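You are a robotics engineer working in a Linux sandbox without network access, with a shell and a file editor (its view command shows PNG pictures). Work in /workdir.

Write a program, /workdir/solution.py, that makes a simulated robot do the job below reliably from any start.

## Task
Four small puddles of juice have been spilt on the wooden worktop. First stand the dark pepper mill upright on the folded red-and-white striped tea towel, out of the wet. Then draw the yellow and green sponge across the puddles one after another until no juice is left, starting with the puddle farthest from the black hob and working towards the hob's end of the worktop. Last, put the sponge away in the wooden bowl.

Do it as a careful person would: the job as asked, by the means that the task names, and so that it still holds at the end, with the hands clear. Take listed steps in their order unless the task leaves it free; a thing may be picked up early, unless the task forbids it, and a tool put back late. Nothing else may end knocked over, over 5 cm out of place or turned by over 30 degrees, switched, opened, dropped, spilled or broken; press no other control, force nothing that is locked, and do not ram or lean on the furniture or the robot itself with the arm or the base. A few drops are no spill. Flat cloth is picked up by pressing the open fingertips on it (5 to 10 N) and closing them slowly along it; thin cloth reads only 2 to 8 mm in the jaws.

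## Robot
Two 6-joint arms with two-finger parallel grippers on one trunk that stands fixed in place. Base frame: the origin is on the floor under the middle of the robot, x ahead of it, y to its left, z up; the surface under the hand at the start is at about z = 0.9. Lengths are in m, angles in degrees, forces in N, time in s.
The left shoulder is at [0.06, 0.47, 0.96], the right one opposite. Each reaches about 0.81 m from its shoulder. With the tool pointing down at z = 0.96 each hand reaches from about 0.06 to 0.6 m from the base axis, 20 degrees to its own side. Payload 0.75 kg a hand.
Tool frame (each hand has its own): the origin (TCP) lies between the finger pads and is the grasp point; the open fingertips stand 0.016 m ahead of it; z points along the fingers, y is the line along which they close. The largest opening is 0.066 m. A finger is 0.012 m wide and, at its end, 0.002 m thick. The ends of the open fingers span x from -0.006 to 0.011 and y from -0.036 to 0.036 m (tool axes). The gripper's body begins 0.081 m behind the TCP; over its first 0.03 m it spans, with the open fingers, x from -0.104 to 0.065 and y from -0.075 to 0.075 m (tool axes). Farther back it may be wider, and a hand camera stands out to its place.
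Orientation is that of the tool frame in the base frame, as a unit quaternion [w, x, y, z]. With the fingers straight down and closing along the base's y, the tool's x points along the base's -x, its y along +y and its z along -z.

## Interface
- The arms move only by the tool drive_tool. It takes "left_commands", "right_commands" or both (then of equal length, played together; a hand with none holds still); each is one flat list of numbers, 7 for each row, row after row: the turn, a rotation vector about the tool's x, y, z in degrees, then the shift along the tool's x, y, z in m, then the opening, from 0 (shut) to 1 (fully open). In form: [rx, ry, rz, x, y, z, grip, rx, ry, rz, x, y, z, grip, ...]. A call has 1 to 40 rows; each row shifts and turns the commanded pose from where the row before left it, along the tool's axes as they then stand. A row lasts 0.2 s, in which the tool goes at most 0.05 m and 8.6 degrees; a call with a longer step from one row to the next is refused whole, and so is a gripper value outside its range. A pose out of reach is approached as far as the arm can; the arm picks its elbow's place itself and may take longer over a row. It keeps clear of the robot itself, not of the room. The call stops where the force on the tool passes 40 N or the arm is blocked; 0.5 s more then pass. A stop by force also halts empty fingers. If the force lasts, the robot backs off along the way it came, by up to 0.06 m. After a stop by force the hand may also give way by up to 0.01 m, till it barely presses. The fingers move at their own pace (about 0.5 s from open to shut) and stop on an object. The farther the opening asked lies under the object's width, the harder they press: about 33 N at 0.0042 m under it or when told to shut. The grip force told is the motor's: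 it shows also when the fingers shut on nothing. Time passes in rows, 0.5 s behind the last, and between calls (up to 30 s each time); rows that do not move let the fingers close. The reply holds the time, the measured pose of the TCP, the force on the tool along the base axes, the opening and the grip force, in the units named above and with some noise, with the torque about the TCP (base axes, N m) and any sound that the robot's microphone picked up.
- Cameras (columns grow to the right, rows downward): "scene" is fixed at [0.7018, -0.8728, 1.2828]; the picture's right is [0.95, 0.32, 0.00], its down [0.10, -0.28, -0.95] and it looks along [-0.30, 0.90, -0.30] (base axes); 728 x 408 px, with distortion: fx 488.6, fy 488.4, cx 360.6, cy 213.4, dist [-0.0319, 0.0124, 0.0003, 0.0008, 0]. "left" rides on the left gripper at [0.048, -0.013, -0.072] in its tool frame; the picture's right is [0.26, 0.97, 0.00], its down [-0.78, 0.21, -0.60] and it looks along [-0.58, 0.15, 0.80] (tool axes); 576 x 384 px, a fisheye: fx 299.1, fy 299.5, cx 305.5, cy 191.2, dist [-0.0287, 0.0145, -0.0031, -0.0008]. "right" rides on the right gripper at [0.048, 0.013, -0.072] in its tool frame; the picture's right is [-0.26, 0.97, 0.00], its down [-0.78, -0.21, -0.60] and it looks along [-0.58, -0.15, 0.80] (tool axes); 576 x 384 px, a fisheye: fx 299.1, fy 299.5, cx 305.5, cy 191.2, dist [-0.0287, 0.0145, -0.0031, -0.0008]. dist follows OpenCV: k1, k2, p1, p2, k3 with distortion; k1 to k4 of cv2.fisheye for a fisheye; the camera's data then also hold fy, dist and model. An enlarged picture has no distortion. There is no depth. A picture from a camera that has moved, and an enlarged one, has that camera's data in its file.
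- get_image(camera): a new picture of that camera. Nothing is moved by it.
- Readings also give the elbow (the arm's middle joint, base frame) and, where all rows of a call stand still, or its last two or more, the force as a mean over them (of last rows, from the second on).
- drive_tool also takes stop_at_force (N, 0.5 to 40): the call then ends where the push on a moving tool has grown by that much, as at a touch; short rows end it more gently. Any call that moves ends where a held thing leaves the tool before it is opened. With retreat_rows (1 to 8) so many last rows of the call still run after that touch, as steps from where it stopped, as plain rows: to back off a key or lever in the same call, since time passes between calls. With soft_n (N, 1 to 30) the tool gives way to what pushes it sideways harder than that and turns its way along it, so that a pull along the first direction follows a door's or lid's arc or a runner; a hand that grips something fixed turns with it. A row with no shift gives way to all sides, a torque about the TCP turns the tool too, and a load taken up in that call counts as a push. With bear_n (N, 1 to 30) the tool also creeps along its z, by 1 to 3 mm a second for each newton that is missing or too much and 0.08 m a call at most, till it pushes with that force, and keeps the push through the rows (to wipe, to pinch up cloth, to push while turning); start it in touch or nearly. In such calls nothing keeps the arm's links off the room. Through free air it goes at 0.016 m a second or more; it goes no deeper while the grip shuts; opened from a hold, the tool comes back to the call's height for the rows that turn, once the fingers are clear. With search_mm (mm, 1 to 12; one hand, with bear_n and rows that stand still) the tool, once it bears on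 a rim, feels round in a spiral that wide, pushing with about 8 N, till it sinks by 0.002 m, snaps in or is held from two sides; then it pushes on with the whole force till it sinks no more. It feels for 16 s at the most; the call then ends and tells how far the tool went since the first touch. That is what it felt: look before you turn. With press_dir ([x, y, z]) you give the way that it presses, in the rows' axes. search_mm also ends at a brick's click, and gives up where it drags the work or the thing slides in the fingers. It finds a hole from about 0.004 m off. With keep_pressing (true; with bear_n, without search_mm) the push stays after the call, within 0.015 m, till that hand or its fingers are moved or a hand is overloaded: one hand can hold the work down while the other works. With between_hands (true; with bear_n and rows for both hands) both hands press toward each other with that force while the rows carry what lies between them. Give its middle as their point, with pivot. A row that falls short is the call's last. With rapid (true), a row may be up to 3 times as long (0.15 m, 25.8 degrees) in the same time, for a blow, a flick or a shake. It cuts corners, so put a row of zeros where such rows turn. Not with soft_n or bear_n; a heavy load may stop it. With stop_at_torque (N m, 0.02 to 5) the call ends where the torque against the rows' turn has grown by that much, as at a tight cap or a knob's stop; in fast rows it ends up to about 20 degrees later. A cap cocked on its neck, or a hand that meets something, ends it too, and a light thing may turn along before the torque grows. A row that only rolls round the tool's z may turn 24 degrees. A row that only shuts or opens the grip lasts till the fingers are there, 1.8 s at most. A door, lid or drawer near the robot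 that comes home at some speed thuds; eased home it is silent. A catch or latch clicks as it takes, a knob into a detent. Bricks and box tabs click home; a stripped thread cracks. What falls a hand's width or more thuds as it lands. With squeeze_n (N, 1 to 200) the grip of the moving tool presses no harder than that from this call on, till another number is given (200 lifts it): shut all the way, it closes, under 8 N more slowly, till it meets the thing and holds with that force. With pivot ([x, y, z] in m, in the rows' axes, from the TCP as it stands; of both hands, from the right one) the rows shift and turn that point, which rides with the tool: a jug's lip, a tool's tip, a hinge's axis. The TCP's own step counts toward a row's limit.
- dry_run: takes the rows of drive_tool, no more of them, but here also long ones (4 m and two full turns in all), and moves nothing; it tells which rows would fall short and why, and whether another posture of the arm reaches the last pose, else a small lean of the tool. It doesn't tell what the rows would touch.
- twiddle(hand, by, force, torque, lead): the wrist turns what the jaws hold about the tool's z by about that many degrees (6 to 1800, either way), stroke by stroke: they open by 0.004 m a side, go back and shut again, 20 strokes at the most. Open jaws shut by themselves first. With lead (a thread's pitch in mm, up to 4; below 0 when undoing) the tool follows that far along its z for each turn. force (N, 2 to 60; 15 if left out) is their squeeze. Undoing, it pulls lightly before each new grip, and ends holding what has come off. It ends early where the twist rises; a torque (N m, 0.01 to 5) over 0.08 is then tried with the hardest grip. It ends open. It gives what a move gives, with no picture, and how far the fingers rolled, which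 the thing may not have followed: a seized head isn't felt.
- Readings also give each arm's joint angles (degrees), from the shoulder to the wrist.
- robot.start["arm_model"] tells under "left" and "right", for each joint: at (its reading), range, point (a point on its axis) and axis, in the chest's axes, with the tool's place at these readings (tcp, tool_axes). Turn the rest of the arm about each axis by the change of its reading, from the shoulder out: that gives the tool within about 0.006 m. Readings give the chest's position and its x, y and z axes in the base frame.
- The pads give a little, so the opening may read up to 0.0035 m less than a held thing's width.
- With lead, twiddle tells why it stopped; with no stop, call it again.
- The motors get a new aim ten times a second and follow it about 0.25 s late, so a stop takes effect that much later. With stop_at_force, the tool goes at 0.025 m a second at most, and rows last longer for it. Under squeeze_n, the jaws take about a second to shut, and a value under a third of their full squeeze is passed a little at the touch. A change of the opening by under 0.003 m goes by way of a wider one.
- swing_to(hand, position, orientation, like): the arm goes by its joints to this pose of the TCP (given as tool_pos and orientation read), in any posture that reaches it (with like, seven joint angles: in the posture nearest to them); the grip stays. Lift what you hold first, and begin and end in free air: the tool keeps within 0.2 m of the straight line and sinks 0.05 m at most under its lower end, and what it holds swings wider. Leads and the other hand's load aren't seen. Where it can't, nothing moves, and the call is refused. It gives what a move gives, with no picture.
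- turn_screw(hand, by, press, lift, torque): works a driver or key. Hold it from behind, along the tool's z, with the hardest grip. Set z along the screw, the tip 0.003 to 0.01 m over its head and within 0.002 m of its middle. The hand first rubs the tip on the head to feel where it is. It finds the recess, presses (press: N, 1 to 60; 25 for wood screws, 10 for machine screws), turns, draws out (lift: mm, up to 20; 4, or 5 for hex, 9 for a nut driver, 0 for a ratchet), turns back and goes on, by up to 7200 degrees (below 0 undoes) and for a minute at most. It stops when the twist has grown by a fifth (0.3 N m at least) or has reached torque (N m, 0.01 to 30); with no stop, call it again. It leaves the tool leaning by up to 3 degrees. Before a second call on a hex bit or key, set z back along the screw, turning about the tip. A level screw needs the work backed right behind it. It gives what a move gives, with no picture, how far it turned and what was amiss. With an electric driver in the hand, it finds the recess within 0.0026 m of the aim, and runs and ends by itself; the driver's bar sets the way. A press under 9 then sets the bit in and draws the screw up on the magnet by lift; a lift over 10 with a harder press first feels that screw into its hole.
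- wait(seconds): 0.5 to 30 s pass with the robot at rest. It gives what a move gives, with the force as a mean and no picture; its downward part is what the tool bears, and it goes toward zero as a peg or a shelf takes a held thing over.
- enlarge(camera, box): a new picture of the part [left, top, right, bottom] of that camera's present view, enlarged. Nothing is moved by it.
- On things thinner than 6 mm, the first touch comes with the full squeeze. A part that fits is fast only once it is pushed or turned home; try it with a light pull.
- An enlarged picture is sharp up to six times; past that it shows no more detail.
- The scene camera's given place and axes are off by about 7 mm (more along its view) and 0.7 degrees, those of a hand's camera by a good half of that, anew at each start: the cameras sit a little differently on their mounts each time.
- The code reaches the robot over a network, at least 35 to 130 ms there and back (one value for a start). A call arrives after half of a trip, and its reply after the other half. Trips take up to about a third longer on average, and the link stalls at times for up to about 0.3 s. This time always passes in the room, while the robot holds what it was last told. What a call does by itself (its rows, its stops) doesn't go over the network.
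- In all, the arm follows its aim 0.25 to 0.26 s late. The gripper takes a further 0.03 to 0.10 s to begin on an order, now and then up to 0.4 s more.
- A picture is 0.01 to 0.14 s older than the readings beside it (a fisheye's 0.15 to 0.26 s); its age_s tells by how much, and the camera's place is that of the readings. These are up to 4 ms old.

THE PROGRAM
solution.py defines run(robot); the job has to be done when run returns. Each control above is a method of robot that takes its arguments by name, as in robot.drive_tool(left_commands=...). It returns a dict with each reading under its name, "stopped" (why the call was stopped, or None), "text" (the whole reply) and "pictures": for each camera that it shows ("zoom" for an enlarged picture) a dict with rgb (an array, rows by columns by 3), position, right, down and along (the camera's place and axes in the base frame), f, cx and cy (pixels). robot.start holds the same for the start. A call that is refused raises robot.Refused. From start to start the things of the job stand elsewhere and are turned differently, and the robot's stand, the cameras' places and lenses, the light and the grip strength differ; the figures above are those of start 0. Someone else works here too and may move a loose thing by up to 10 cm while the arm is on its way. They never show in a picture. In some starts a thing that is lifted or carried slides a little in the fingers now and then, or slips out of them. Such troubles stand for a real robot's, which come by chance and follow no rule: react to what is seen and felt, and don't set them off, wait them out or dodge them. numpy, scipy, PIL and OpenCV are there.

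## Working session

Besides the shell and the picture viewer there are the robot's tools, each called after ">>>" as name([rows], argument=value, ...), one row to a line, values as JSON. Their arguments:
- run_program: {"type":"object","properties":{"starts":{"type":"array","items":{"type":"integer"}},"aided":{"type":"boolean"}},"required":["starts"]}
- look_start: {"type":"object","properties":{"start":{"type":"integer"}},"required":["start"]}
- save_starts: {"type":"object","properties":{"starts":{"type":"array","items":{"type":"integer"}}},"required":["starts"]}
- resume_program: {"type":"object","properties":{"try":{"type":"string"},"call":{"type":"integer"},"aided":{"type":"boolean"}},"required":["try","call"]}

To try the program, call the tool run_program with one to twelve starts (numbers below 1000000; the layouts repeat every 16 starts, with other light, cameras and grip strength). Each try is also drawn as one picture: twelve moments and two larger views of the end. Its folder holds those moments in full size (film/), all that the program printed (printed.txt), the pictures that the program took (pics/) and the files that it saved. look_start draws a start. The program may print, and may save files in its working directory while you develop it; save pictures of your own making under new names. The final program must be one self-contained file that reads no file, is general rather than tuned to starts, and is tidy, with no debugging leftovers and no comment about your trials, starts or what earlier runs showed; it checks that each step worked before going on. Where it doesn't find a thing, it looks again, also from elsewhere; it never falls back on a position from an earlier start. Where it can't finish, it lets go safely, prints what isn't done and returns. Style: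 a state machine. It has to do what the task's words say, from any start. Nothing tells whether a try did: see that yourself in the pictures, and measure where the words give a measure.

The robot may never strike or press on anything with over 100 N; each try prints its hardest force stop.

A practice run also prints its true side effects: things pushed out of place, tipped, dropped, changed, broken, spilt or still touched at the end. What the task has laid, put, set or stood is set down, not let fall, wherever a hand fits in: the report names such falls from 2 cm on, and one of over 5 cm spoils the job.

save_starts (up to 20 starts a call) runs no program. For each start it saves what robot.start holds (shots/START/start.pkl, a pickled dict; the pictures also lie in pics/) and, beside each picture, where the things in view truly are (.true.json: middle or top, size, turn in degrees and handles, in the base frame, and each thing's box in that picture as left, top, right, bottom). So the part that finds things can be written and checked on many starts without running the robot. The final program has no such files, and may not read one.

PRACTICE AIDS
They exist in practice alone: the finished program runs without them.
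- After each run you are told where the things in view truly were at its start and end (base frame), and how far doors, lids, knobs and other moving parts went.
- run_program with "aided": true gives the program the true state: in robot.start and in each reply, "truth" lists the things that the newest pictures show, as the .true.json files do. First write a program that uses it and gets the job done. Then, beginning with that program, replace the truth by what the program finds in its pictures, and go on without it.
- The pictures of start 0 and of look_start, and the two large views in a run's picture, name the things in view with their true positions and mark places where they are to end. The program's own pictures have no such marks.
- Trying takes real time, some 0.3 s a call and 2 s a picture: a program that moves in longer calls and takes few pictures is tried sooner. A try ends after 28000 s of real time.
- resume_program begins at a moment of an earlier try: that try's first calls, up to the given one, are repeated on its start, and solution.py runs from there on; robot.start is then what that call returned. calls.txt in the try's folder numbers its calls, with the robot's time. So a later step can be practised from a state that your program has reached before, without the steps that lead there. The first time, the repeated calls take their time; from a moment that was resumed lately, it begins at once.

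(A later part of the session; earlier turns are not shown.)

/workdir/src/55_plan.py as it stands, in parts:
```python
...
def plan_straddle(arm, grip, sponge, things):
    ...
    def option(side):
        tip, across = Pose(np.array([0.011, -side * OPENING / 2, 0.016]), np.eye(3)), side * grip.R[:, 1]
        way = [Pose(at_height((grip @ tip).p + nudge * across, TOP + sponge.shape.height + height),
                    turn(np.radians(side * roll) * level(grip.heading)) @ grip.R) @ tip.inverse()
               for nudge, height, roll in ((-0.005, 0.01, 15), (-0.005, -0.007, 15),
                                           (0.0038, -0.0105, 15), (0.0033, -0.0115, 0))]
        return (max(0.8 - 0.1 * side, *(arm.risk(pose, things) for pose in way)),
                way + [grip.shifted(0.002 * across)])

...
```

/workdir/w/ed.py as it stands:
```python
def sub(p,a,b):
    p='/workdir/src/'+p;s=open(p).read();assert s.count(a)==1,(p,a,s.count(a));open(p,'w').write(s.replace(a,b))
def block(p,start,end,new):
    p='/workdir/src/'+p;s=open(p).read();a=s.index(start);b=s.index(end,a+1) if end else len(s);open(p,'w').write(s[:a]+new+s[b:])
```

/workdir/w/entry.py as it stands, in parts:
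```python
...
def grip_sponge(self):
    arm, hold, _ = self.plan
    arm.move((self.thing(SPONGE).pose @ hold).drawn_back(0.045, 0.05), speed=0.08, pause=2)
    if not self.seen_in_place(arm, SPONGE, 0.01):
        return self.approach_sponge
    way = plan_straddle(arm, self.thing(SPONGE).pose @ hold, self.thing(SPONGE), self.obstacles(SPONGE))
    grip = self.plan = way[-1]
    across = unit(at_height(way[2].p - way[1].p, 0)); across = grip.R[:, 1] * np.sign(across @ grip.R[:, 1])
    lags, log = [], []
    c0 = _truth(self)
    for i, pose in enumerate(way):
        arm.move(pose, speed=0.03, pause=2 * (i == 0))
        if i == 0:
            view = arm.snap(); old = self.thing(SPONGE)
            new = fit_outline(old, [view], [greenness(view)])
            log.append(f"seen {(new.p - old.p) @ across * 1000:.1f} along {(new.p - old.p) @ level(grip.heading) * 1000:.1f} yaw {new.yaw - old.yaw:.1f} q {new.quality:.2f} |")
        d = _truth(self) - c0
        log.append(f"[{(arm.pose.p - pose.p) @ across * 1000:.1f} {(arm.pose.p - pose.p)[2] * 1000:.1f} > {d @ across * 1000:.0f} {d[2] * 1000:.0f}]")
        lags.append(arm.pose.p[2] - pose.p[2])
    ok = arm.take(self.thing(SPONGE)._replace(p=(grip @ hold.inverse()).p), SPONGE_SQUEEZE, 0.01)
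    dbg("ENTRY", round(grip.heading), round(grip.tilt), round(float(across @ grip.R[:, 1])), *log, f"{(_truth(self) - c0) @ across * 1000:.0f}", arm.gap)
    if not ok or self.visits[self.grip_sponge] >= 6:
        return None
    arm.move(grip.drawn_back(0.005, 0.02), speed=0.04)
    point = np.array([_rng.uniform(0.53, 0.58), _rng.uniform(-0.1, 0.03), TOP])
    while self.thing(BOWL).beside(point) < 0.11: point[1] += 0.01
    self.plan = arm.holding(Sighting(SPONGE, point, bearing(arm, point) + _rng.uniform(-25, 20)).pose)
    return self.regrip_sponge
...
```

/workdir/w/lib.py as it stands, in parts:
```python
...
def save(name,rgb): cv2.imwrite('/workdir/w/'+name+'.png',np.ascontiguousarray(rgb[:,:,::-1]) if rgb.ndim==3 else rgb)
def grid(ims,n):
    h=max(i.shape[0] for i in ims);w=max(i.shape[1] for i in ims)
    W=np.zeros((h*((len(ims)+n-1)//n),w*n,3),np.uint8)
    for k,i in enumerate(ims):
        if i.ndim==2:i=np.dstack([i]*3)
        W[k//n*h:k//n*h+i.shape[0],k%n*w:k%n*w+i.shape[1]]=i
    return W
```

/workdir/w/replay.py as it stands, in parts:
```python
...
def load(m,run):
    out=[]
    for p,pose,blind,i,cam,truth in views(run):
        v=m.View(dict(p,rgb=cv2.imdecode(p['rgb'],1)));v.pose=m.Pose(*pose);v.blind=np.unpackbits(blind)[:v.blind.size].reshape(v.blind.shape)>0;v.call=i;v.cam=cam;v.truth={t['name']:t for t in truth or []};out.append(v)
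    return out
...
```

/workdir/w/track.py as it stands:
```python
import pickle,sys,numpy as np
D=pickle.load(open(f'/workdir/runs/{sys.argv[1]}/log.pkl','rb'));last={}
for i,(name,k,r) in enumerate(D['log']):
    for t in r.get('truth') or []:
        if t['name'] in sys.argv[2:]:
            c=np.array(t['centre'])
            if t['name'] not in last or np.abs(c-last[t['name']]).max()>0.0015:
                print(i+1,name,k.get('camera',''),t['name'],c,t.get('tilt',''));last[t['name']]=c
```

```bash
cd /workdir; w/brief.sh 031_start1031; grep -n "overlap\|==\|SETBACK\|took" runs/031_start1031/notes.txt | sed -n '28,90p' | cut -c1-150; cat w/pick.py
```

```text
#### 031_start1031: regrip_sponge: the sponge sticks in the open fingers|check_sponge: the sponge is not to be seen|approach_sponge: the sponge is out of reach|Not done: the sponge is not in the bowl.|
2:SURVEY mill.72 towel.63 s.95 bowl.8 27:A_SP plan1.239r s.97 30:SHOVE_SP s.99 s.97 40:A_SP plan0.547r s.78 42:GRIP_SP s.88 took0.0511/6.0 53:REGRIP_SP ov0.968 62:A_SP plan0.0r s.75 64:GRIP_SP s.78 took0.0512/6.0 75:REGRIP_SP ov0.963 84:A_SP plan0.174r s.81 86:GRIP_SP s.94 took0.0471/5.7 97:REGRIP_SP ov0.482 ov0.5 ov0.641 ov0.620 ov0.561 ov0.583 ov0.625 ov0.592 ov0.597 ov0.595 ov0.663 ov0.588 took0.0475/5.8 !the s sticks in the open fi 168:RECOVER W[0,0] W[0,0] W[0,0] W[0,0] 216:STOW_SP bowl.81 bowl.82 ov0.854 234:CHECK_SP bowl.85 green0 s.09 s.09 s.61 s.68 !the s is not to be seen 253:RECOVER 253:A_SP !the s is out of reach 253:RECOVER 253:A_SP !the s is out of reach 253:RECOVER 253:A_SP !the s is out of reach 253:RECOVER 253:A_SP !the s is out of reach 253:RECOVER 253:A_SP !the s is out of reach 253:RECOVER 253:A_SP !the s is out of reach 253:RECOVER 253:A_SP !the s is out of reach 253:RECOVER 253:A_SP !the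 s is out of reach 253:RECOVER 253:A_SP !the s is out of reach 253:RECOVER 253:A_SP !the s is out of reach 253:RECOVER 253:A_SP !the s is out of reach 253:RECOVER 253:A_SP !the s is out of reach 253:RECOVER 253:A_SP !the s is out of reach 253:RECOVER 253:A_SP !the s is out of reach 253:RECOVER 253:A_SP !the s is out of reach 253:RECOVER 253:A_SP !the s is out of reach 253:RECOVER 253:A_SP !the s is out of reach 253:RECOVER 253:A_SP !the s is out of reach 253:RECOVER 253:A_SP !the s is out of reach 253:RECOVER 253:A_SP !the s is out of reach 253:RECOVER 253:GIVE_UP cpu173.
50:[149] overlap 0.5973 [0.6  0.55 0.46]
51:[151] overlap 0.5955 [0.6  0.55 0.45]
52:[160] overlap 0.6634 [0.66 0.64 0.64]
53:[162] overlap 0.5888 [0.59 0.55 0.48]
54:[168] took 0.0475 5.8
55:[168] SETBACK the sponge sticks in the open fingers
56:[168] == recover
57:[168] == choose
58:[168] == wipe
60:[175] == check_puddle
62:[180] == choose
63:[180] == wipe
65:[187] == check_puddle
67:[192] == choose
68:[192] == wipe
70:[199] == check_puddle
72:[204] == choose
73:[204] == wipe
75:[211] == check_puddle
77:[216] == choose
78:[216] == stow_sponge
83:[233] overlap 0.8541 [0.8  0.83 0.85]
84:[234] == check_sponge
91:[253] SETBACK the sponge is not to be seen
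92:[253] == recover
93:[253] == choose
94:[253] == approach_sponge
95:[253] SETBACK the sponge is out of reach
96:[253] == recover
97:[253] == choose
98:[253] == approach_sponge
99:[253] SETBACK the sponge is out of reach
100:[253] == recover
101:[253] == choose
102:[253] == approach_sponge
103:[253] SETBACK the sponge is out of reach
104:[253] == recover
105:[253] == choose
106:[253] == approach_sponge
107:[253] SETBACK the sponge is out of reach
108:[253] == recover
109:[253] == choose
110:[253] == approach_sponge
111:[253] SETBACK the sponge is out of reach
112:[253] == recover
113:[253] == choose
114:[253] == approach_sponge
115:[253] SETBACK the sponge is out of reach
116:[253] == recover
117:[253] == choose
118:[253] == approach_sponge
119:[253] SETBACK the sponge is out of reach
120:[253] == recover
121:[253] == choose
122:[253] == approach_sponge
123:[253] SETBACK the sponge is out of reach
124:[253] == recover
125:[253] == choose
126:[253] == approach_sponge
127:[253] SETBACK the sponge is out of reach
128:[253] == recover
129:[253] == choose
130:[253] == approach_sponge
# pick.py ncols RUN:call ... -> a.png
from lib import *
import sys,replay
ims=[];C={}
for a in sys.argv[2:]:
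    run,c=a.split(':')
    if run not in C: C[run]=pickle.load(open(f'../runs/{run}/log.pkl','rb'))['log']
    for c in c.split(','):
        i=int(c)-1
        while not C[run][i][2]['pictures']: i+=1
        im=cv2.imdecode(list(C[run][i][2]['pictures'].values())[0]['rgb'],1)
        w=1600//int(sys.argv[1]);im=cv2.resize(im,(w,w*2//3),interpolation=cv2.INTER_AREA);cv2.putText(im,f'{run} {i+1}',(4,16),0,0.55,(0,0,255),2);ims.append(im)
save('a',grid(ims,int(sys.argv[1])))
```

```bash
cd /workdir/w; python3 pick.py 4 031_start1031:96,102,104,106,160,162,231,233,74,60,58,82; python3 track.py 031_start1031 sponge | sed -n '1,400p' | awk 'NR%1==0' | tail -60 | cut -c1-160
```

```text
139 drive_tool  sponge [0.573 0.002 0.957] 
141 drive_tool  sponge [ 0.577 -0.008  0.955] 
142 drive_tool  sponge [ 0.577 -0.009  0.924] 
144 drive_tool  sponge [ 0.576 -0.008  0.927] 
145 drive_tool  sponge [ 0.577 -0.008  0.958] 
146 drive_tool  sponge [0.572 0.002 0.957] 
148 drive_tool  sponge [ 0.578 -0.017  0.959] 
150 drive_tool  sponge [0.573 0.003 0.957] 
152 drive_tool  sponge [ 0.576 -0.008  0.955] 
153 drive_tool  sponge [ 0.577 -0.009  0.924] 
154 drive_tool  sponge [ 0.575 -0.006  0.928] 
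155 drive_tool  sponge [ 0.578 -0.007  0.926] 
156 drive_tool  sponge [ 0.576 -0.005  0.959] 
157 drive_tool  sponge [0.573 0.003 0.956] 
159 drive_tool  sponge [ 0.579 -0.017  0.959] 
161 drive_tool  sponge [0.573 0.003 0.957] 
163 drive_tool  sponge [ 0.576 -0.008  0.955] 
164 drive_tool  sponge [ 0.577 -0.008  0.924] 
165 drive_tool  sponge [ 0.577 -0.01   0.926] 
166 drive_tool  sponge [ 0.576 -0.007  0.927] 
169 drive_tool  sponge [0.366 0.146 0.948] 
170 drive_tool  sponge [0.367 0.149 0.923] 
171 drive_tool  sponge [0.462 0.094 0.924] 
173 drive_tool  sponge [0.371 0.15  0.925] 
174 drive_tool  sponge [0.366 0.147 0.955] 
175 drive_tool  sponge [ 0.346 -0.001  0.959] 
181 drive_tool  sponge [0.363 0.042 0.95 ] 
182 drive_tool  sponge [0.364 0.045 0.924] 
183 drive_tool  sponge [0.469 0.016 0.924] 
185 drive_tool  sponge [0.363 0.046 0.925] 
186 drive_tool  sponge [0.362 0.042 0.956] 
187 drive_tool  sponge [ 0.346 -0.09   0.96 ] 
193 drive_tool  sponge [ 0.365 -0.051  0.952] 
194 drive_tool  sponge [ 0.365 -0.047  0.925] 
195 drive_tool  sponge [ 0.459 -0.065  0.925] 
197 drive_tool  sponge [ 0.365 -0.046  0.927] 
198 drive_tool  sponge [ 0.365 -0.051  0.956] 
199 drive_tool  sponge [ 0.35  -0.178  0.961] 
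205 drive_tool  sponge [ 0.362 -0.141  0.953] 
206 drive_tool  sponge [ 0.362 -0.136  0.926] 
207 drive_tool  sponge [ 0.452 -0.167  0.926] 
209 drive_tool  sponge [ 0.362 -0.136  0.927] 
210 drive_tool  sponge [ 0.362 -0.14   0.957] 
211 drive_tool  sponge [ 0.346 -0.271  0.961] 
218 get_image left sponge [ 0.344 -0.272  0.961] 
220 drive_tool  sponge [ 0.348 -0.272  0.968] 
221 drive_tool  sponge [ 0.494 -0.268  1.019] 
225 drive_tool  sponge [ 0.581 -0.225  1.019] 
226 drive_tool  sponge [ 0.581 -0.226  0.957] 
228 drive_tool  sponge [ 0.579 -0.227  0.944] 
229 drive_tool  sponge [ 0.579 -0.227  0.976] 
230 drive_tool  sponge [ 0.577 -0.219  0.982] 
232 drive_tool  sponge [ 0.585 -0.236  0.983] 
234 drive_tool  sponge [ 0.56  -0.237  1.014] 
235 drive_tool  sponge [ 0.255 -0.518  1.157] 
241 drive_tool  sponge [ 0.311 -0.355  1.132] 
246 drive_tool  sponge [ 0.336 -0.445  1.134] 
249 drive_tool  sponge [ 0.336 -0.445  1.136] 
251 drive_tool  sponge [ 0.259 -0.276  1.135] 
255 drive_tool  sponge [ 0.257 -0.518  1.155] 
```

View /workdir/w/a.png

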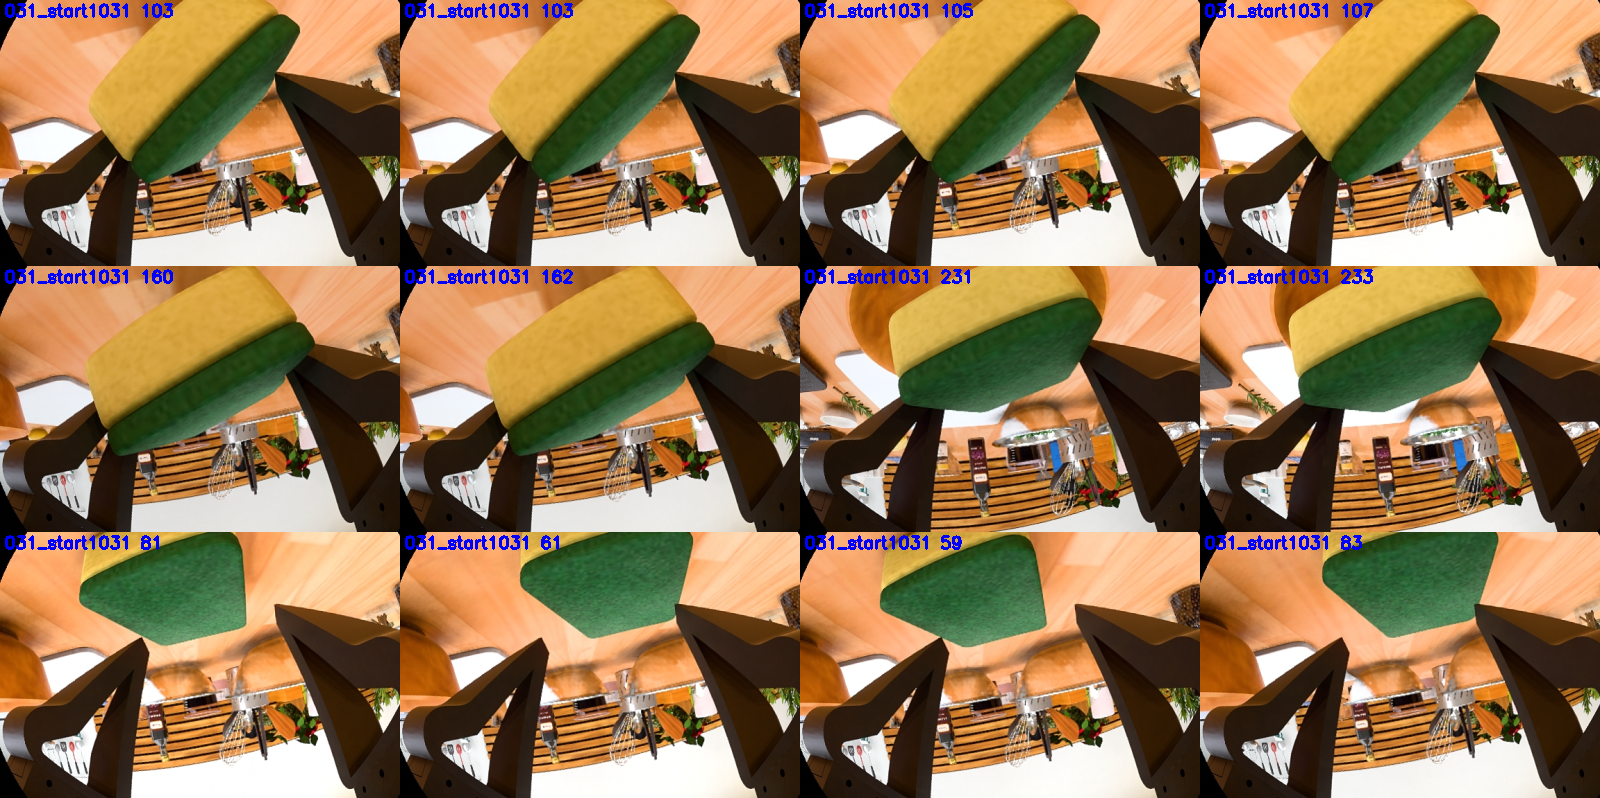

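```bash
cd /workdir/w; cat > /tmp/p.py <<'E'
from ed import *
sub('55_plan.py','''((-0.005, 0.01, 15), (-0.005, -0.007, 15),
                                           (0.0038, -0.0105, 15), (0.0033, -0.0115, 0))]''','''((-0.005, 0.01, 14), (-0.005, -0.004, 14), (0.0025, -0.007, 14))]''')
sub('55_plan.py','0.002 * across','0.0022 * across')
E
PYTHONPATH=. python3 /tmp/p.py; cd ..; sed -i 's/if not ok or self.visits\[self.grip_sponge\] >= 6:/if not ok or self.visits[self.grip_sponge] >= 6 or (_truth(self) - c0)[2] > 0.0035:/' w/entry.py; cat src/[0-9]*.py w/entry.py w/dev_tail.py > solution.py
```

```text
(no output)
```

>>> run_program(starts=[1010,1021,1031,204,1003], aided=true)

```text
start 1010: the program ran to its end; ended at 344 s after 191 calls; force stops 0; side effects: sponge is still touched; picture: runs/032_start1010/film.png
truly, at the start (base frame, m): pepper mill middle [0.582, 0.272, 0.937], turned -40.0 degrees; folded tea towel middle [0.314, 0.436, 0.908], turned 119.0 degrees; sponge middle [0.534, 0.118, 0.916]; wooden bowl middle [0.508, -0.27, 0.931], turned 150.0 degrees; kitchen scale tare button middle [0.534, -0.525, 0.919], slid to -0.0 (shut 0.0, open 0.002); head of the pepper mill middle [0.582, 0.272, 1.004], turned to 0.0 degrees (shut 0.0, open 360.0); tied bunch of rosemary middle [0.659, 0.323, 1.055], turned -89.0 degrees; kitchen scale middle [0.62, -0.47, 0.909], turned -90.0 degrees; ramekin middle [0.57, -0.66, 0.923], turned -90.0 degrees
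truly, at the end (base frame, m): pepper mill middle [0.582, 0.272, 0.937], turned -40.0 degrees; folded tea towel middle [0.314, 0.436, 0.908], turned 119.0 degrees; sponge middle [0.573, 0.015, 0.917]; wooden bowl middle [0.508, -0.27, 0.931], turned 150.0 degrees; top of the pepper mill middle [0.582, 0.272, 0.972], turned -40.0 degrees; head of the pepper mill middle [0.582, 0.272, 1.004], turned to 0.0 degrees (shut 0.0, open 360.0); faceted glass middle [0.672, 0.313, 0.948], turned -40.0 degrees; big steel bowl of curd cheese middle [0.823, 0.194, 0.942], turned -90.0 degrees; tied bunch of rosemary middle [0.659, 0.323, 1.055], turned -89.0 degrees; front white chopping board middle [0.843, -0.225, 0.904], turned -90.0 degrees; steel bowl of chopped herbs middle [0.94, -0.031, 0.935], turned -90.0 degrees
truly, parts that move: kitchen scale tare button slides from 0 (shut) to 2 (open) mm: -0 at the start, -0 to -0 on the way, -0 at the end; head of the pepper mill turns from 0 (shut) to 360 (open) degrees: 0 at the start, 0 to 0 on the way, 0 at the end
Not done: not all juice is wiped up; the sponge is not in the bowl.

start 1021: the program ran to its end; ended at 130 s after 52 calls; force stops 0; side effects: sponge is still touched; picture: runs/032_start1021/film.png
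truly, at the start (base frame, m): pepper mill middle [0.632, 0.272, 0.937], turned -40.0 degrees; folded tea towel middle [0.385, 0.37, 0.908], turned -49.0 degrees; sponge middle [0.617, 0.036, 0.916]; wooden bowl middle [0.635, -0.222, 0.931], turned -81.0 degrees; kitchen scale tare button middle [0.584, -0.525, 0.919], slid to -0.0 (shut 0.0, open 0.002); ramekin middle [0.62, -0.66, 0.923], turned -90.0 degrees; kitchen scale middle [0.67, -0.47, 0.909], turned -90.0 degrees
truly, at the end (base frame, m): pepper mill middle [0.632, 0.272, 0.937], turned -40.0 degrees; folded tea towel middle [0.385, 0.37, 0.908], turned -49.0 degrees; sponge middle [0.583, 0.043, 0.924]; wooden bowl middle [0.635, -0.222, 0.931], turned -81.0 degrees; head of the pepper mill middle [0.632, 0.272, 1.004], turned to 0.0 degrees (shut 0.0, open 360.0); faceted glass middle [0.722, 0.313, 0.948], turned -40.0 degrees; big steel bowl of curd cheese middle [0.873, 0.194, 0.942], turned -90.0 degrees; tied bunch of rosemary middle [0.709, 0.323, 1.055], turned -89.0 degrees; front white chopping board middle [0.893, -0.225, 0.904], turned -90.0 degrees; steel bowl of chopped herbs middle [0.99, -0.031, 0.935], turned -90.0 degrees; tablespoon in the cheese middle [0.953, 0.27, 0.966], turned -144.0 degrees
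truly, parts that move: kitchen scale tare button slides from 0 (shut) to 2 (open) mm: -0 at the start, -0 to -0 on the way, -0 at the end; head of the pepper mill turns from 0 (shut) to 360 (open) degrees: 0 at the start, 0 to 0 on the way, 0 at the end
Not done: not all juice is wiped up; the sponge is not in the bowl.

start 1031: the program ran to its end; ended at 313 s after 169 calls; force stops 0; side effects: sponge is still touched; picture: runs/032_start1031/film.png
truly, at the start (base frame, m): pepper mill middle [0.582, 0.222, 0.937], turned -40.0 degrees; folded tea towel middle [0.423, 0.383, 0.908], turned 159.0 degrees; sponge middle [0.577, -0.051, 0.916]; wooden bowl middle [0.585, -0.23, 0.931], turned -90.0 degrees
truly, at the end (base frame, m): pepper mill middle [0.582, 0.222, 0.937], turned -40.0 degrees; folded tea towel middle [0.423, 0.383, 0.908], turned 159.0 degrees; sponge middle [0.535, 0.029, 0.921]; wooden bowl middle [0.585, -0.23, 0.931], turned -90.0 degrees; head of the pepper mill middle [0.582, 0.222, 1.004], turned to 0.0 degrees (shut 0.0, open 360.0); faceted glass middle [0.672, 0.263, 0.948], turned -40.0 degrees; tied bunch of rosemary middle [0.659, 0.273, 1.055], turned -89.0 degrees; big steel bowl of curd cheese middle [0.823, 0.144, 0.942], turned -90.0 degrees; tablespoon in the cheese middle [0.903, 0.22, 0.966], turned -144.0 degrees; steel bowl of chopped herbs middle [0.94, -0.081, 0.935], turned -90.0 degrees; front white chopping board middle [0.843, -0.275, 0.904], turned -90.0 degrees
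truly, parts that move: kitchen scale tare button slides from 0 (shut) to 2 (open) mm: -0 at the start, -0 to -0 on the way, -0 at the end; head of the pepper mill turns from 0 (shut) to 360 (open) degrees: 0 at the start, 0 to 0 on the way, 0 at the end
Not done: not all juice is wiped up; the sponge is not in the bowl.

start 204: the program ran to its end; ended at 712 s after 323 calls; force stops 0; side effects: sponge was dropped, not set down; sponge was let fall 18 cm into its place; picture: runs/032_start204/film.png
truly, at the start (base frame, m): pepper mill middle [0.582, 0.222, 0.937], turned -40.0 degrees; folded tea towel middle [0.38, 0.301, 0.908], turned 75.0 degrees; sponge middle [0.63, 0.003, 0.916]; wooden bowl middle [0.564, -0.306, 0.931], turned -41.0 degrees
truly, at the end (base frame, m): pepper mill middle [0.582, 0.222, 0.937], turned -40.0 degrees; folded tea towel middle [0.38, 0.301, 0.908], turned 75.0 degrees; sponge middle [0.276, -0.155, 0.947]; wooden bowl middle [0.564, -0.306, 0.931], turned -41.0 degrees; kitchen scale tare button middle [0.534, -0.575, 0.919], slid to -0.0 (shut 0.0, open 0.002); ramekin middle [0.57, -0.71, 0.923], turned -90.0 degrees
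truly, parts that move: head of the pepper mill turns from 0 (shut) to 360 (open) degrees: 0 at the start, 0 to 0 on the way, 0 at the end; kitchen scale tare button slides from 0 (shut) to 2 (open) mm: -0 at the start, -0 to -0 on the way, -0 at the end
approach_sponge: the sponge is not to be seen
Not done: not all juice is wiped up; the sponge is not in the bowl.

start 1003: the program ran to its end; ended at 170 s after 81 calls; force stops 0; side effects: sponge is still touched; picture: runs/032_start1003/film.png
truly, at the start (base frame, m): pepper mill middle [0.582, 0.272, 0.937], turned -40.0 degrees; folded tea towel middle [0.357, 0.408, 0.908], turned -158.0 degrees; sponge middle [0.618, 0.003, 0.916]; wooden bowl middle [0.584, -0.244, 0.931], turned -89.0 degrees; head of the pepper mill middle [0.582, 0.272, 1.004], turned to 0.0 degrees (shut 0.0, open 360.0); kitchen scale tare button middle [0.534, -0.525, 0.919], slid to -0.0 (shut 0.0, open 0.002); tied bunch of rosemary middle [0.659, 0.323, 1.055], turned -89.0 degrees; kitchen scale middle [0.62, -0.47, 0.909], turned -90.0 degrees; ramekin middle [0.57, -0.66, 0.923], turned -90.0 degrees; faceted glass middle [0.672, 0.313, 0.948], turned -40.0 degrees
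truly, at the end (base frame, m): pepper mill middle [0.582, 0.272, 0.937], turned -40.0 degrees; folded tea towel middle [0.357, 0.408, 0.908], turned -158.0 degrees; sponge middle [0.546, -0.007, 0.922]; wooden bowl middle [0.584, -0.244, 0.931], turned -89.0 degrees; head of the pepper mill middle [0.582, 0.272, 1.004], turned to 0.0 degrees (shut 0.0, open 360.0); faceted glass middle [0.672, 0.313, 0.948], turned -40.0 degrees; big steel bowl of curd cheese middle [0.823, 0.194, 0.942], turned -90.0 degrees; tied bunch of rosemary middle [0.659, 0.323, 1.055], turned -89.0 degrees; front white chopping board middle [0.843, -0.225, 0.904], turned -90.0 degrees; steel bowl of chopped herbs middle [0.94, -0.031, 0.935], turned -90.0 degrees
truly, parts that move: head of the pepper mill turns from 0 (shut) to 360 (open) degrees: 0 at the start, 0 to 0 on the way, 0 at the end; kitchen scale tare button slides from 0 (shut) to 2 (open) mm: -0 at the start, -0 to -0 on the way, -0 at the end
Not done: not all juice is wiped up; the sponge is not in the bowl.
```

```bash
cd /workdir; grep -h "ENTRY\|SETBACK" runs/032*/notes.txt | sed 's/seen.*|//' | cut -c1-200 | uniq
```

```text
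[39] ENTRY 18 54 1  [1.8 -1.2 > 0 0] [-0.5 -3.9 > 0 0] [-0.0 -1.6 > 2 0] [0.5 -1.9 > 3 0] 4 0.0412
[60] ENTRY 44 38 1  [0.1 -1.8 > 0 0] [-0.7 -4.9 > 0 0] [0.2 -0.6 > 2 2] [-1.0 2.5 > 2 0] 4 0.0409
[81] ENTRY 31 54 -1  [0.0 0.6 > 0 0] [-1.6 -2.2 > 0 0] [2.4 -0.1 > 2 0] [3.2 6.0 > 5 5] 9 0.0307
[51] ENTRY 17 54 1  [-0.6 -1.0 > 0 0] [-1.0 -3.2 > 0 0] [-1.2 -1.2 > 1 0] [-0.9 -1.6 > 1 0] 3 0.0435
[72] ENTRY 60 54 1  [-0.7 -1.1 > 0 0] [-1.2 -3.0 > 0 0] [-0.8 0.9 > 1 0] [-0.6 1.4 > 1 0] 3 0.0424
[104] ENTRY 40 46 1  [-0.2 -1.2 > 0 0] [-1.5 -1.8 > 0 0] [-2.1 -2.5 > 0 0] [-0.6 -2.7 > 1 0] 4 0.0444
[138] ENTRY 17 54 1  [-0.7 -1.8 > 0 0] [-2.4 -3.2 > 0 0] [-1.7 -1.8 > 1 0] [-1.6 -1.2 > 2 0] 5 0.0428
[159] ENTRY 38 54 1  [-0.6 -2.9 > 0 0] [-2.1 -3.1 > 0 0] [-1.1 -5.0 > 1 0] [-0.9 -2.0 > 2 0] 4 0.0425
[191] ENTRY 24 54 1  [-1.4 -1.6 > 0 0] [-3.2 -3.5 > 0 0] [-1.5 -2.3 > 2 0] [-1.4 -2.1 > 2 0] 4 0.0417
[52] ENTRY 56 54 1  [-0.3 -1.8 > 0 0] [-0.3 -3.1 > 0 0] [1.5 -1.0 > 4 0] [3.2 4.4 > 10 7] 12 0.0363
[51] ENTRY 60 46 1  [-0.8 -2.4 > 0 0] [-1.1 -4.1 > 0 0] [-1.1 0.8 > 1 0] [-1.4 0.3 > 2 0] 4 0.0474
[85] ENTRY 47 46 1  [0.5 -0.6 > 0 0] [-0.4 -2.1 > 0 0] [-1.0 -2.9 > 3 0] [-1.0 -1.2 > 3 0] 4 0.0493
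[106] ENTRY 53 38 -1  [0.6 -0.3 > 0 0] [-0.3 -3.0 > 0 0] [-0.5 -2.9 > 0 0] [-0.1 0.2 > 0 0] 1 0.0471
[127] ENTRY 24 54 1  [0.9 -0.2 > 0 0] [-0.6 -3.6 > 0 0] [-1.6 -1.4 > 0 0] [-1.2 -1.5 > 2 0] 4 0.0492
[148] ENTRY 28 46 1  [0.1 -1.3 > 0 0] [-0.3 -3.0 > 0 0] [-0.9 -0.1 > 2 0] [-0.1 -1.0 > 3 0] 5 0.0489
[169] ENTRY 59 46 1  [0.3 -1.3 > 0 0] [-1.0 -5.4 > 0 0] [0.3 0.3 > 4 0] [1.6 7.8 > 7 4] 9 0.0319
[50] ENTRY 62 46 1  [-0.0 -2.2 > 0 0] [-0.9 -3.0 > 0 0] [-0.6 0.9 > 0 0] [-0.5 1.0 > 1 0] 3 0.0461
[71] ENTRY 35 46 1  [-0.3 -2.5 > 0 0] [-1.4 -3.0 > 0 0] [-0.3 -1.9 > 0 0] [-0.9 -0.8 > 1 0] 2 0.0485
[92] ENTRY 20 54 1  [-0.1 -1.6 > 0 0] [-1.6 -1.7 > 0 0] [-0.5 -1.3 > 1 0] [0.1 -1.1 > 2 0] 4 0.0452
[113] SETBACK the sponge is not to be seen
[124] SETBACK the sponge is not to be seen
[135] SETBACK the sponge is not to be seen
[146] SETBACK the sponge is not to be seen
[157] SETBACK the sponge is not to be seen
[168] SETBACK the sponge is not to be seen
[179] SETBACK the sponge is not to be seen
[190] SETBACK the sponge is not to be seen
[201] SETBACK the sponge is not to be seen
[212] SETBACK the sponge is not to be seen
[223] SETBACK the sponge is not to be seen
[234] SETBACK the sponge is not to be seen
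[245] SETBACK the sponge is not to be seen
[256] SETBACK the sponge is not to be seen
[267] SETBACK the sponge is not to be seen
[278] SETBACK the sponge is not to be seen
[289] SETBACK the sponge is not to be seen
[300] SETBACK the sponge is not to be seen
[311] SETBACK the sponge is not to be seen
[322] SETBACK the sponge is not to be seen
```

```bash
cd /workdir/w; cat calls.py; python3 calls.py 032_start1021 42 52 | cut -c1-220; ./brief.sh 032_start204 | cut -c1-700; python3 track.py 032_start204 sponge | awk '$1>88 && $1<112'
```

```text
import pickle,sys,numpy as np
run,a,b=sys.argv[1],int(sys.argv[2]),int(sys.argv[3])
D=pickle.load(open(f'/workdir/runs/{run}/log.pkl','rb'))
for i,(name,k,r) in enumerate(D['log']):
    if a<=i+1<=b and 't' in r:
        h='left' if 'left_commands' in k or k.get('hand')=='left' else 'right'
        c=k.get(h+'_commands');o={x:y for x,y in k.items() if 'commands' not in x}
        print(i+1,name,h,len(c)//7 if c else '',o,'t',r['t'],r[h+'_tool_pos'],r[h+'_wrist_force'],r[h+'_finger_gap'],r[h+'_grasp_force'],r['stopped'] or '',r['text'][:int(sys.argv[4])] if len(sys.argv)>4 else '')
42 drive_tool right 21 {} t 111.0 [0.5343, -0.0472, 1.0383] [-20.8, -17.7, -8.1] 0.0658 0.0  
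44 drive_tool right 8 {} t 114.9 [0.5509, -0.0236, 0.9797] [2.1, 1.9, 6.9] 0.0658 0.0  
46 drive_tool right 13 {} t 119.7 [0.5842, 0.0068, 0.9701] [-24.2, -14.6, -1.1] 0.0658 0.0  
48 drive_tool right 4 {} t 121.4 [0.5843, 0.0064, 0.9546] [4.7, 2.0, 5.7] 0.0658 0.2  
49 drive_tool right 3 {} t 122.6 [0.5765, 0.0115, 0.9537] [24.9, 15.0, -2.7] 0.0658 0.0  
50 drive_tool right 11 {} t 125.5 [0.5707, 0.0161, 0.9371] [21.7, 15.2, -1.5] 0.0658 0.1  
51 drive_tool right 1 {'squeeze_n': 9} t 128.9 [0.5695, 0.0168, 0.9382] [10.9, 7.5, -0.9] 0.041 5.3  
52 drive_tool right 3 {} t 130.2 [0.5696, 0.0167, 0.9395] [9.5, 8.3, -3.0] 0.0363 5.8  
#### 032_start204: approach_sponge: the sponge is not to be seen|Not done: not all juice is wiped up; the sponge is not in the bowl.|
2:SURVEY mill.77 towel.48 s.94 bowl.83 27:A_SP plan2.77r s.97 29:SHOVE_SP sq1.0 s.99 39:A_SP plan0.337r s.97 41:GRIP_SP s.99 took0.0461/5.0 51:REGRIP_SP ov0.980 60:A_SP plan0.421r sq1.0 62:GRIP_SP s.97 took0.0485/5.7 72:REGRIP_SP ov0.963 81:A_SP plan0.474r sq1.0 83:GRIP_SP s.98 took0.0452/5.7 93:REGRIP_SP ov1.0 102:A_SP plan0.140r s.0 s.1 s.14 s.48 !the s is not to be seen 113:RECOVER 113:A_SP plan0.140r s.0 s.0 s.0 s.5 !the s is not to be seen 124:RECOVER 124:A_SP plan0.140r s.0 s.0 s.0 s.49 !the s is not to be seen 135:RECOVER 135:A_SP plan0.140r s.0 s.0 s.0 s.51 !the s is not to be seen 146:RECOVER 146:A_SP plan0.140r s.0 s.0 s.0 s.51 !the s is not to be seen 157:RECOVER 157:A_SP plan0.14
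91 drive_tool  sponge [0.58  0.023 0.916] 
93 drive_tool  sponge [0.574 0.02  0.936] 
94 drive_tool  sponge [ 0.564 -0.022  0.941] 
95 drive_tool  sponge [ 0.569 -0.018  0.92 ] 
97 drive_tool  sponge [ 0.569 -0.02   0.949] 
98 drive_tool  sponge [ 0.563 -0.01   0.953] 
100 drive_tool  sponge [ 0.572 -0.028  0.95 ] 
102 drive_tool  sponge [ 0.521 -0.06   0.995] 
103 drive_tool  sponge [ 0.511 -0.057  1.013] 
105 drive_tool  sponge [ 0.355 -0.213  1.125] 
108 drive_tool  sponge [ 0.419 -0.319  1.129] 
111 drive_tool  sponge [ 0.276 -0.155  0.947] 
```

```bash
cd /workdir/w; python3 pick.py 4 032_start204:78,80,99,101,84,86 032_start1021:45,47
```

```text
(no output)
```

View /workdir/w/a.png

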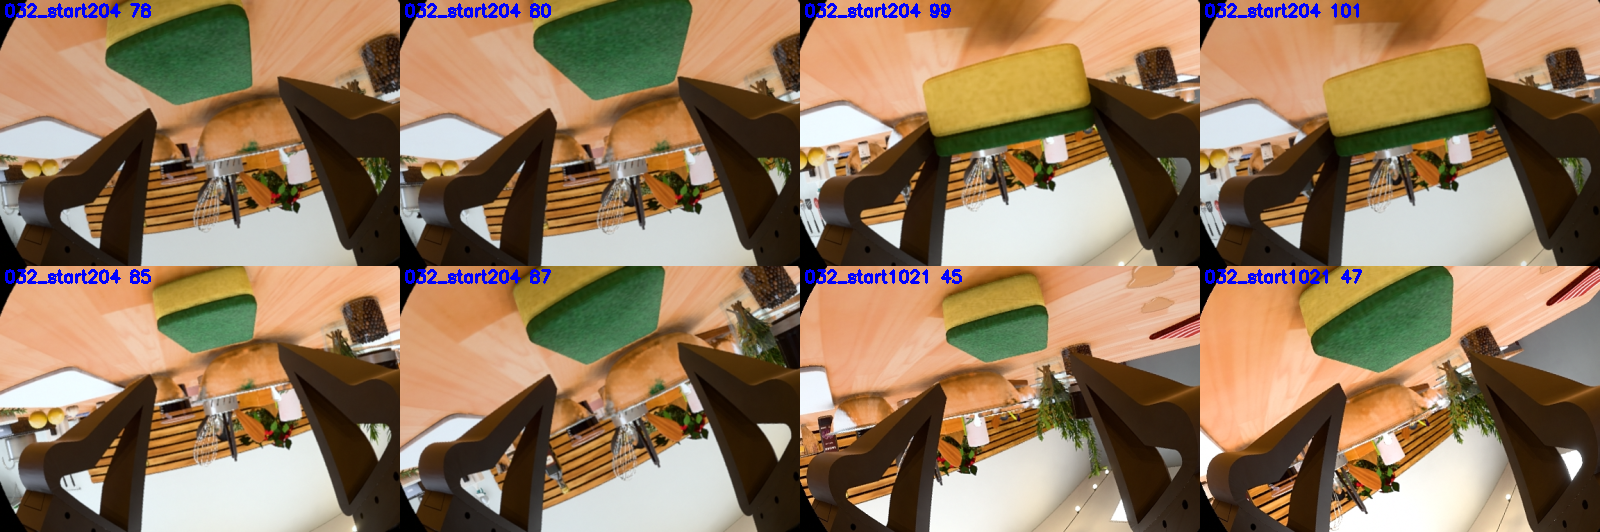

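```bash
cd /workdir; python3 - <<'E'
import pickle
D=pickle.load(open('runs/032_start1021/log.pkl','rb'))['log']
rows=D[48][1]['right_commands']+D[49][1]['right_commands']
open('solution.py','w').write(f'''
import numpy as np, cv2
ROWS={rows!r}
def run(robot):
    ims=[]
    for i in [-1]+list(range(len(ROWS)//7)):
        if i>=0: r=robot.drive_tool(right_commands=ROWS[7*i:7*i+7])
        r=robot.enlarge(camera="right",box=[90,0,510,280])
        t=[t for t in r["truth"] if t["name"]=="sponge"]
        print(i,t and {{k:v for k,v in t[0].items() if k not in ("box","name")}})
        cv2.imwrite(f"z{{i+1:02d}}.png",r["pictures"]["zoom"]["rgb"][...,::-1])
''')
E
```

```text
(no output)
```

>>> resume_program(try="032_start1021", call=48, aided=true)

```text
start 1021: the program ran to its end; ended at 135 s after 29 calls; force stops 0; side effects: sponge is still touched; picture: runs/033_start1021/film.png
truly, at the start (base frame, m): pepper mill middle [0.632, 0.272, 0.937], turned -40.0 degrees; folded tea towel middle [0.385, 0.37, 0.908], turned -49.0 degrees; sponge middle [0.617, 0.036, 0.916]; wooden bowl middle [0.635, -0.222, 0.931], turned -81.0 degrees; kitchen scale tare button middle [0.584, -0.525, 0.919], slid to -0.0 (shut 0.0, open 0.002); ramekin middle [0.62, -0.66, 0.923], turned -90.0 degrees; kitchen scale middle [0.67, -0.47, 0.909], turned -90.0 degrees
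truly, at the end (base frame, m): pepper mill middle [0.632, 0.272, 0.937], turned -40.0 degrees; folded tea towel middle [0.385, 0.37, 0.908], turned -49.0 degrees; sponge middle [0.587, 0.039, 0.921]; wooden bowl middle [0.635, -0.222, 0.931], turned -81.0 degrees; top of the pepper mill middle [0.632, 0.272, 0.972], turned -40.0 degrees; head of the pepper mill middle [0.632, 0.272, 1.004], turned to 0.0 degrees (shut 0.0, open 360.0); faceted glass middle [0.722, 0.313, 0.948], turned -40.0 degrees; big steel bowl of curd cheese middle [0.873, 0.194, 0.942], turned -90.0 degrees; tied bunch of rosemary middle [0.709, 0.323, 1.055], turned -89.0 degrees; front white chopping board middle [0.893, -0.225, 0.904], turned -90.0 degrees; steel bowl of chopped herbs middle [0.99, -0.031, 0.935], turned -90.0 degrees; tablespoon in the cheese middle [0.953, 0.27, 0.966], turned -144.0 degrees
truly, parts that move: kitchen scale tare button slides from 0 (shut) to 2 (open) mm: -0 at the start, -0 to -0 on the way, -0 at the end; head of the pepper mill turns from 0 (shut) to 360 (open) degrees: 0 at the start, 0 to 0 on the way, 0 at the end
-1 {'centre': [0.591, 0.035, 0.916], 'corners': [[0.641, 0.057, 0.903], [0.59, 0.089, 0.903], [0.542, 0.014, 0.929], [0.592, -0.019, 0.903]], 'top_z': 0.932}
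0 {'centre': [0.591, 0.035, 0.916], 'corners': [[0.641, 0.057, 0.903], [0.59, 0.089, 0.903], [0.542, 0.014, 0.929], [0.592, -0.019, 0.903]], 'top_z': 0.932}
1 {'centre': [0.591, 0.036, 0.916], 'corners': [[0.64, 0.057, 0.903], [0.59, 0.09, 0.929], [0.541, 0.015, 0.929], [0.591, -0.018, 0.903]], 'top_z': 0.932}
2 {'centre': [0.59, 0.036, 0.916], 'corners': [[0.64, 0.057, 0.903], [0.59, 0.09, 0.929], [0.541, 0.016, 0.903], [0.59, -0.017, 0.903]], 'top_z': 0.932}
3 {'centre': [0.59, 0.036, 0.916], 'corners': [[0.64, 0.057, 0.903], [0.59, 0.09, 0.929], [0.541, 0.016, 0.929], [0.59, -0.017, 0.929]], 'top_z': 0.932}
4 {'centre': [0.59, 0.036, 0.916], 'corners': [[0.64, 0.057, 0.903], [0.59, 0.09, 0.929], [0.541, 0.016, 0.929], [0.59, -0.017, 0.929]], 'top_z': 0.932}
5 {'centre': [0.59, 0.036, 0.916], 'corners': [[0.64, 0.057, 0.903], [0.59, 0.09, 0.929], [0.541, 0.016, 0.929], [0.59, -0.017, 0.929]], 'top_z': 0.932}
6 {'centre': [0.59, 0.036, 0.916], 'corners': [[0.64, 0.057, 0.904], [0.59, 0.09, 0.929], [0.54, 0.016, 0.929], [0.59, -0.017, 0.903]], 'top_z': 0.932}
7 {'centre': [0.59, 0.037, 0.917], 'corners': [[0.64, 0.057, 0.906], [0.589, 0.091, 0.929], [0.539, 0.016, 0.928], [0.59, -0.017, 0.905]], 'top_z': 0.934}
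8 {'centre': [0.589, 0.037, 0.918], 'corners': [[0.64, 0.057, 0.908], [0.588, 0.091, 0.929], [0.539, 0.018, 0.928], [0.59, -0.017, 0.907]], 'top_z': 0.936}
9 {'centre': [0.589, 0.038, 0.919], 'corners': [[0.64, 0.058, 0.91], [0.587, 0.092, 0.928], [0.538, 0.019, 0.926], [0.59, -0.017, 0.909]], 'top_z': 0.938}
10 {'centre': [0.588, 0.038, 0.92], 'corners': [[0.639, 0.058, 0.913], [0.586, 0.093, 0.928], [0.537, 0.019, 0.925], [0.59, -0.017, 0.912]], 'top_z': 0.941}
11 {'centre': [0.588, 0.038, 0.92], 'corners': [[0.639, 0.058, 0.915], [0.586, 0.093, 0.928], [0.536, 0.02, 0.924], [0.589, -0.017, 0.914]], 'top_z': 0.943}
12 {'centre': [0.587, 0.038, 0.921], 'corners': [[0.639, 0.058, 0.917], [0.585, 0.093, 0.928], [0.536, 0.02, 0.923], [0.589, -0.017, 0.915]], 'top_z': 0.944}
13 {'centre': [0.587, 0.039, 0.921], 'corners': [[0.639, 0.059, 0.917], [0.585, 0.093, 0.928], [0.536, 0.021, 0.923], [0.589, -0.017, 0.915]], 'top_z': 0.945}
```

```bash
cd /workdir/w; d=$(ls -d ../runs/033*); ls $d; python3 - $d <<'E'
from lib import *
import sys,glob
fs=sorted(glob.glob(sys.argv[1]+'/z*.png'))
ims=[cv2.resize(cv2.imread(fs[i]),(532,355)) for i in (0,2,3,5,7,8,9,11,14)]
save('a',grid(ims,3))
E
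```

```text
calls.txt
film
film.png
pics
printed.txt
solution.py
z00.png
z01.png
z02.png
z03.png
z04.png
z05.png
z06.png
z07.png
z08.png
z09.png
z10.png
z11.png
z12.png
z13.png
z14.png
```

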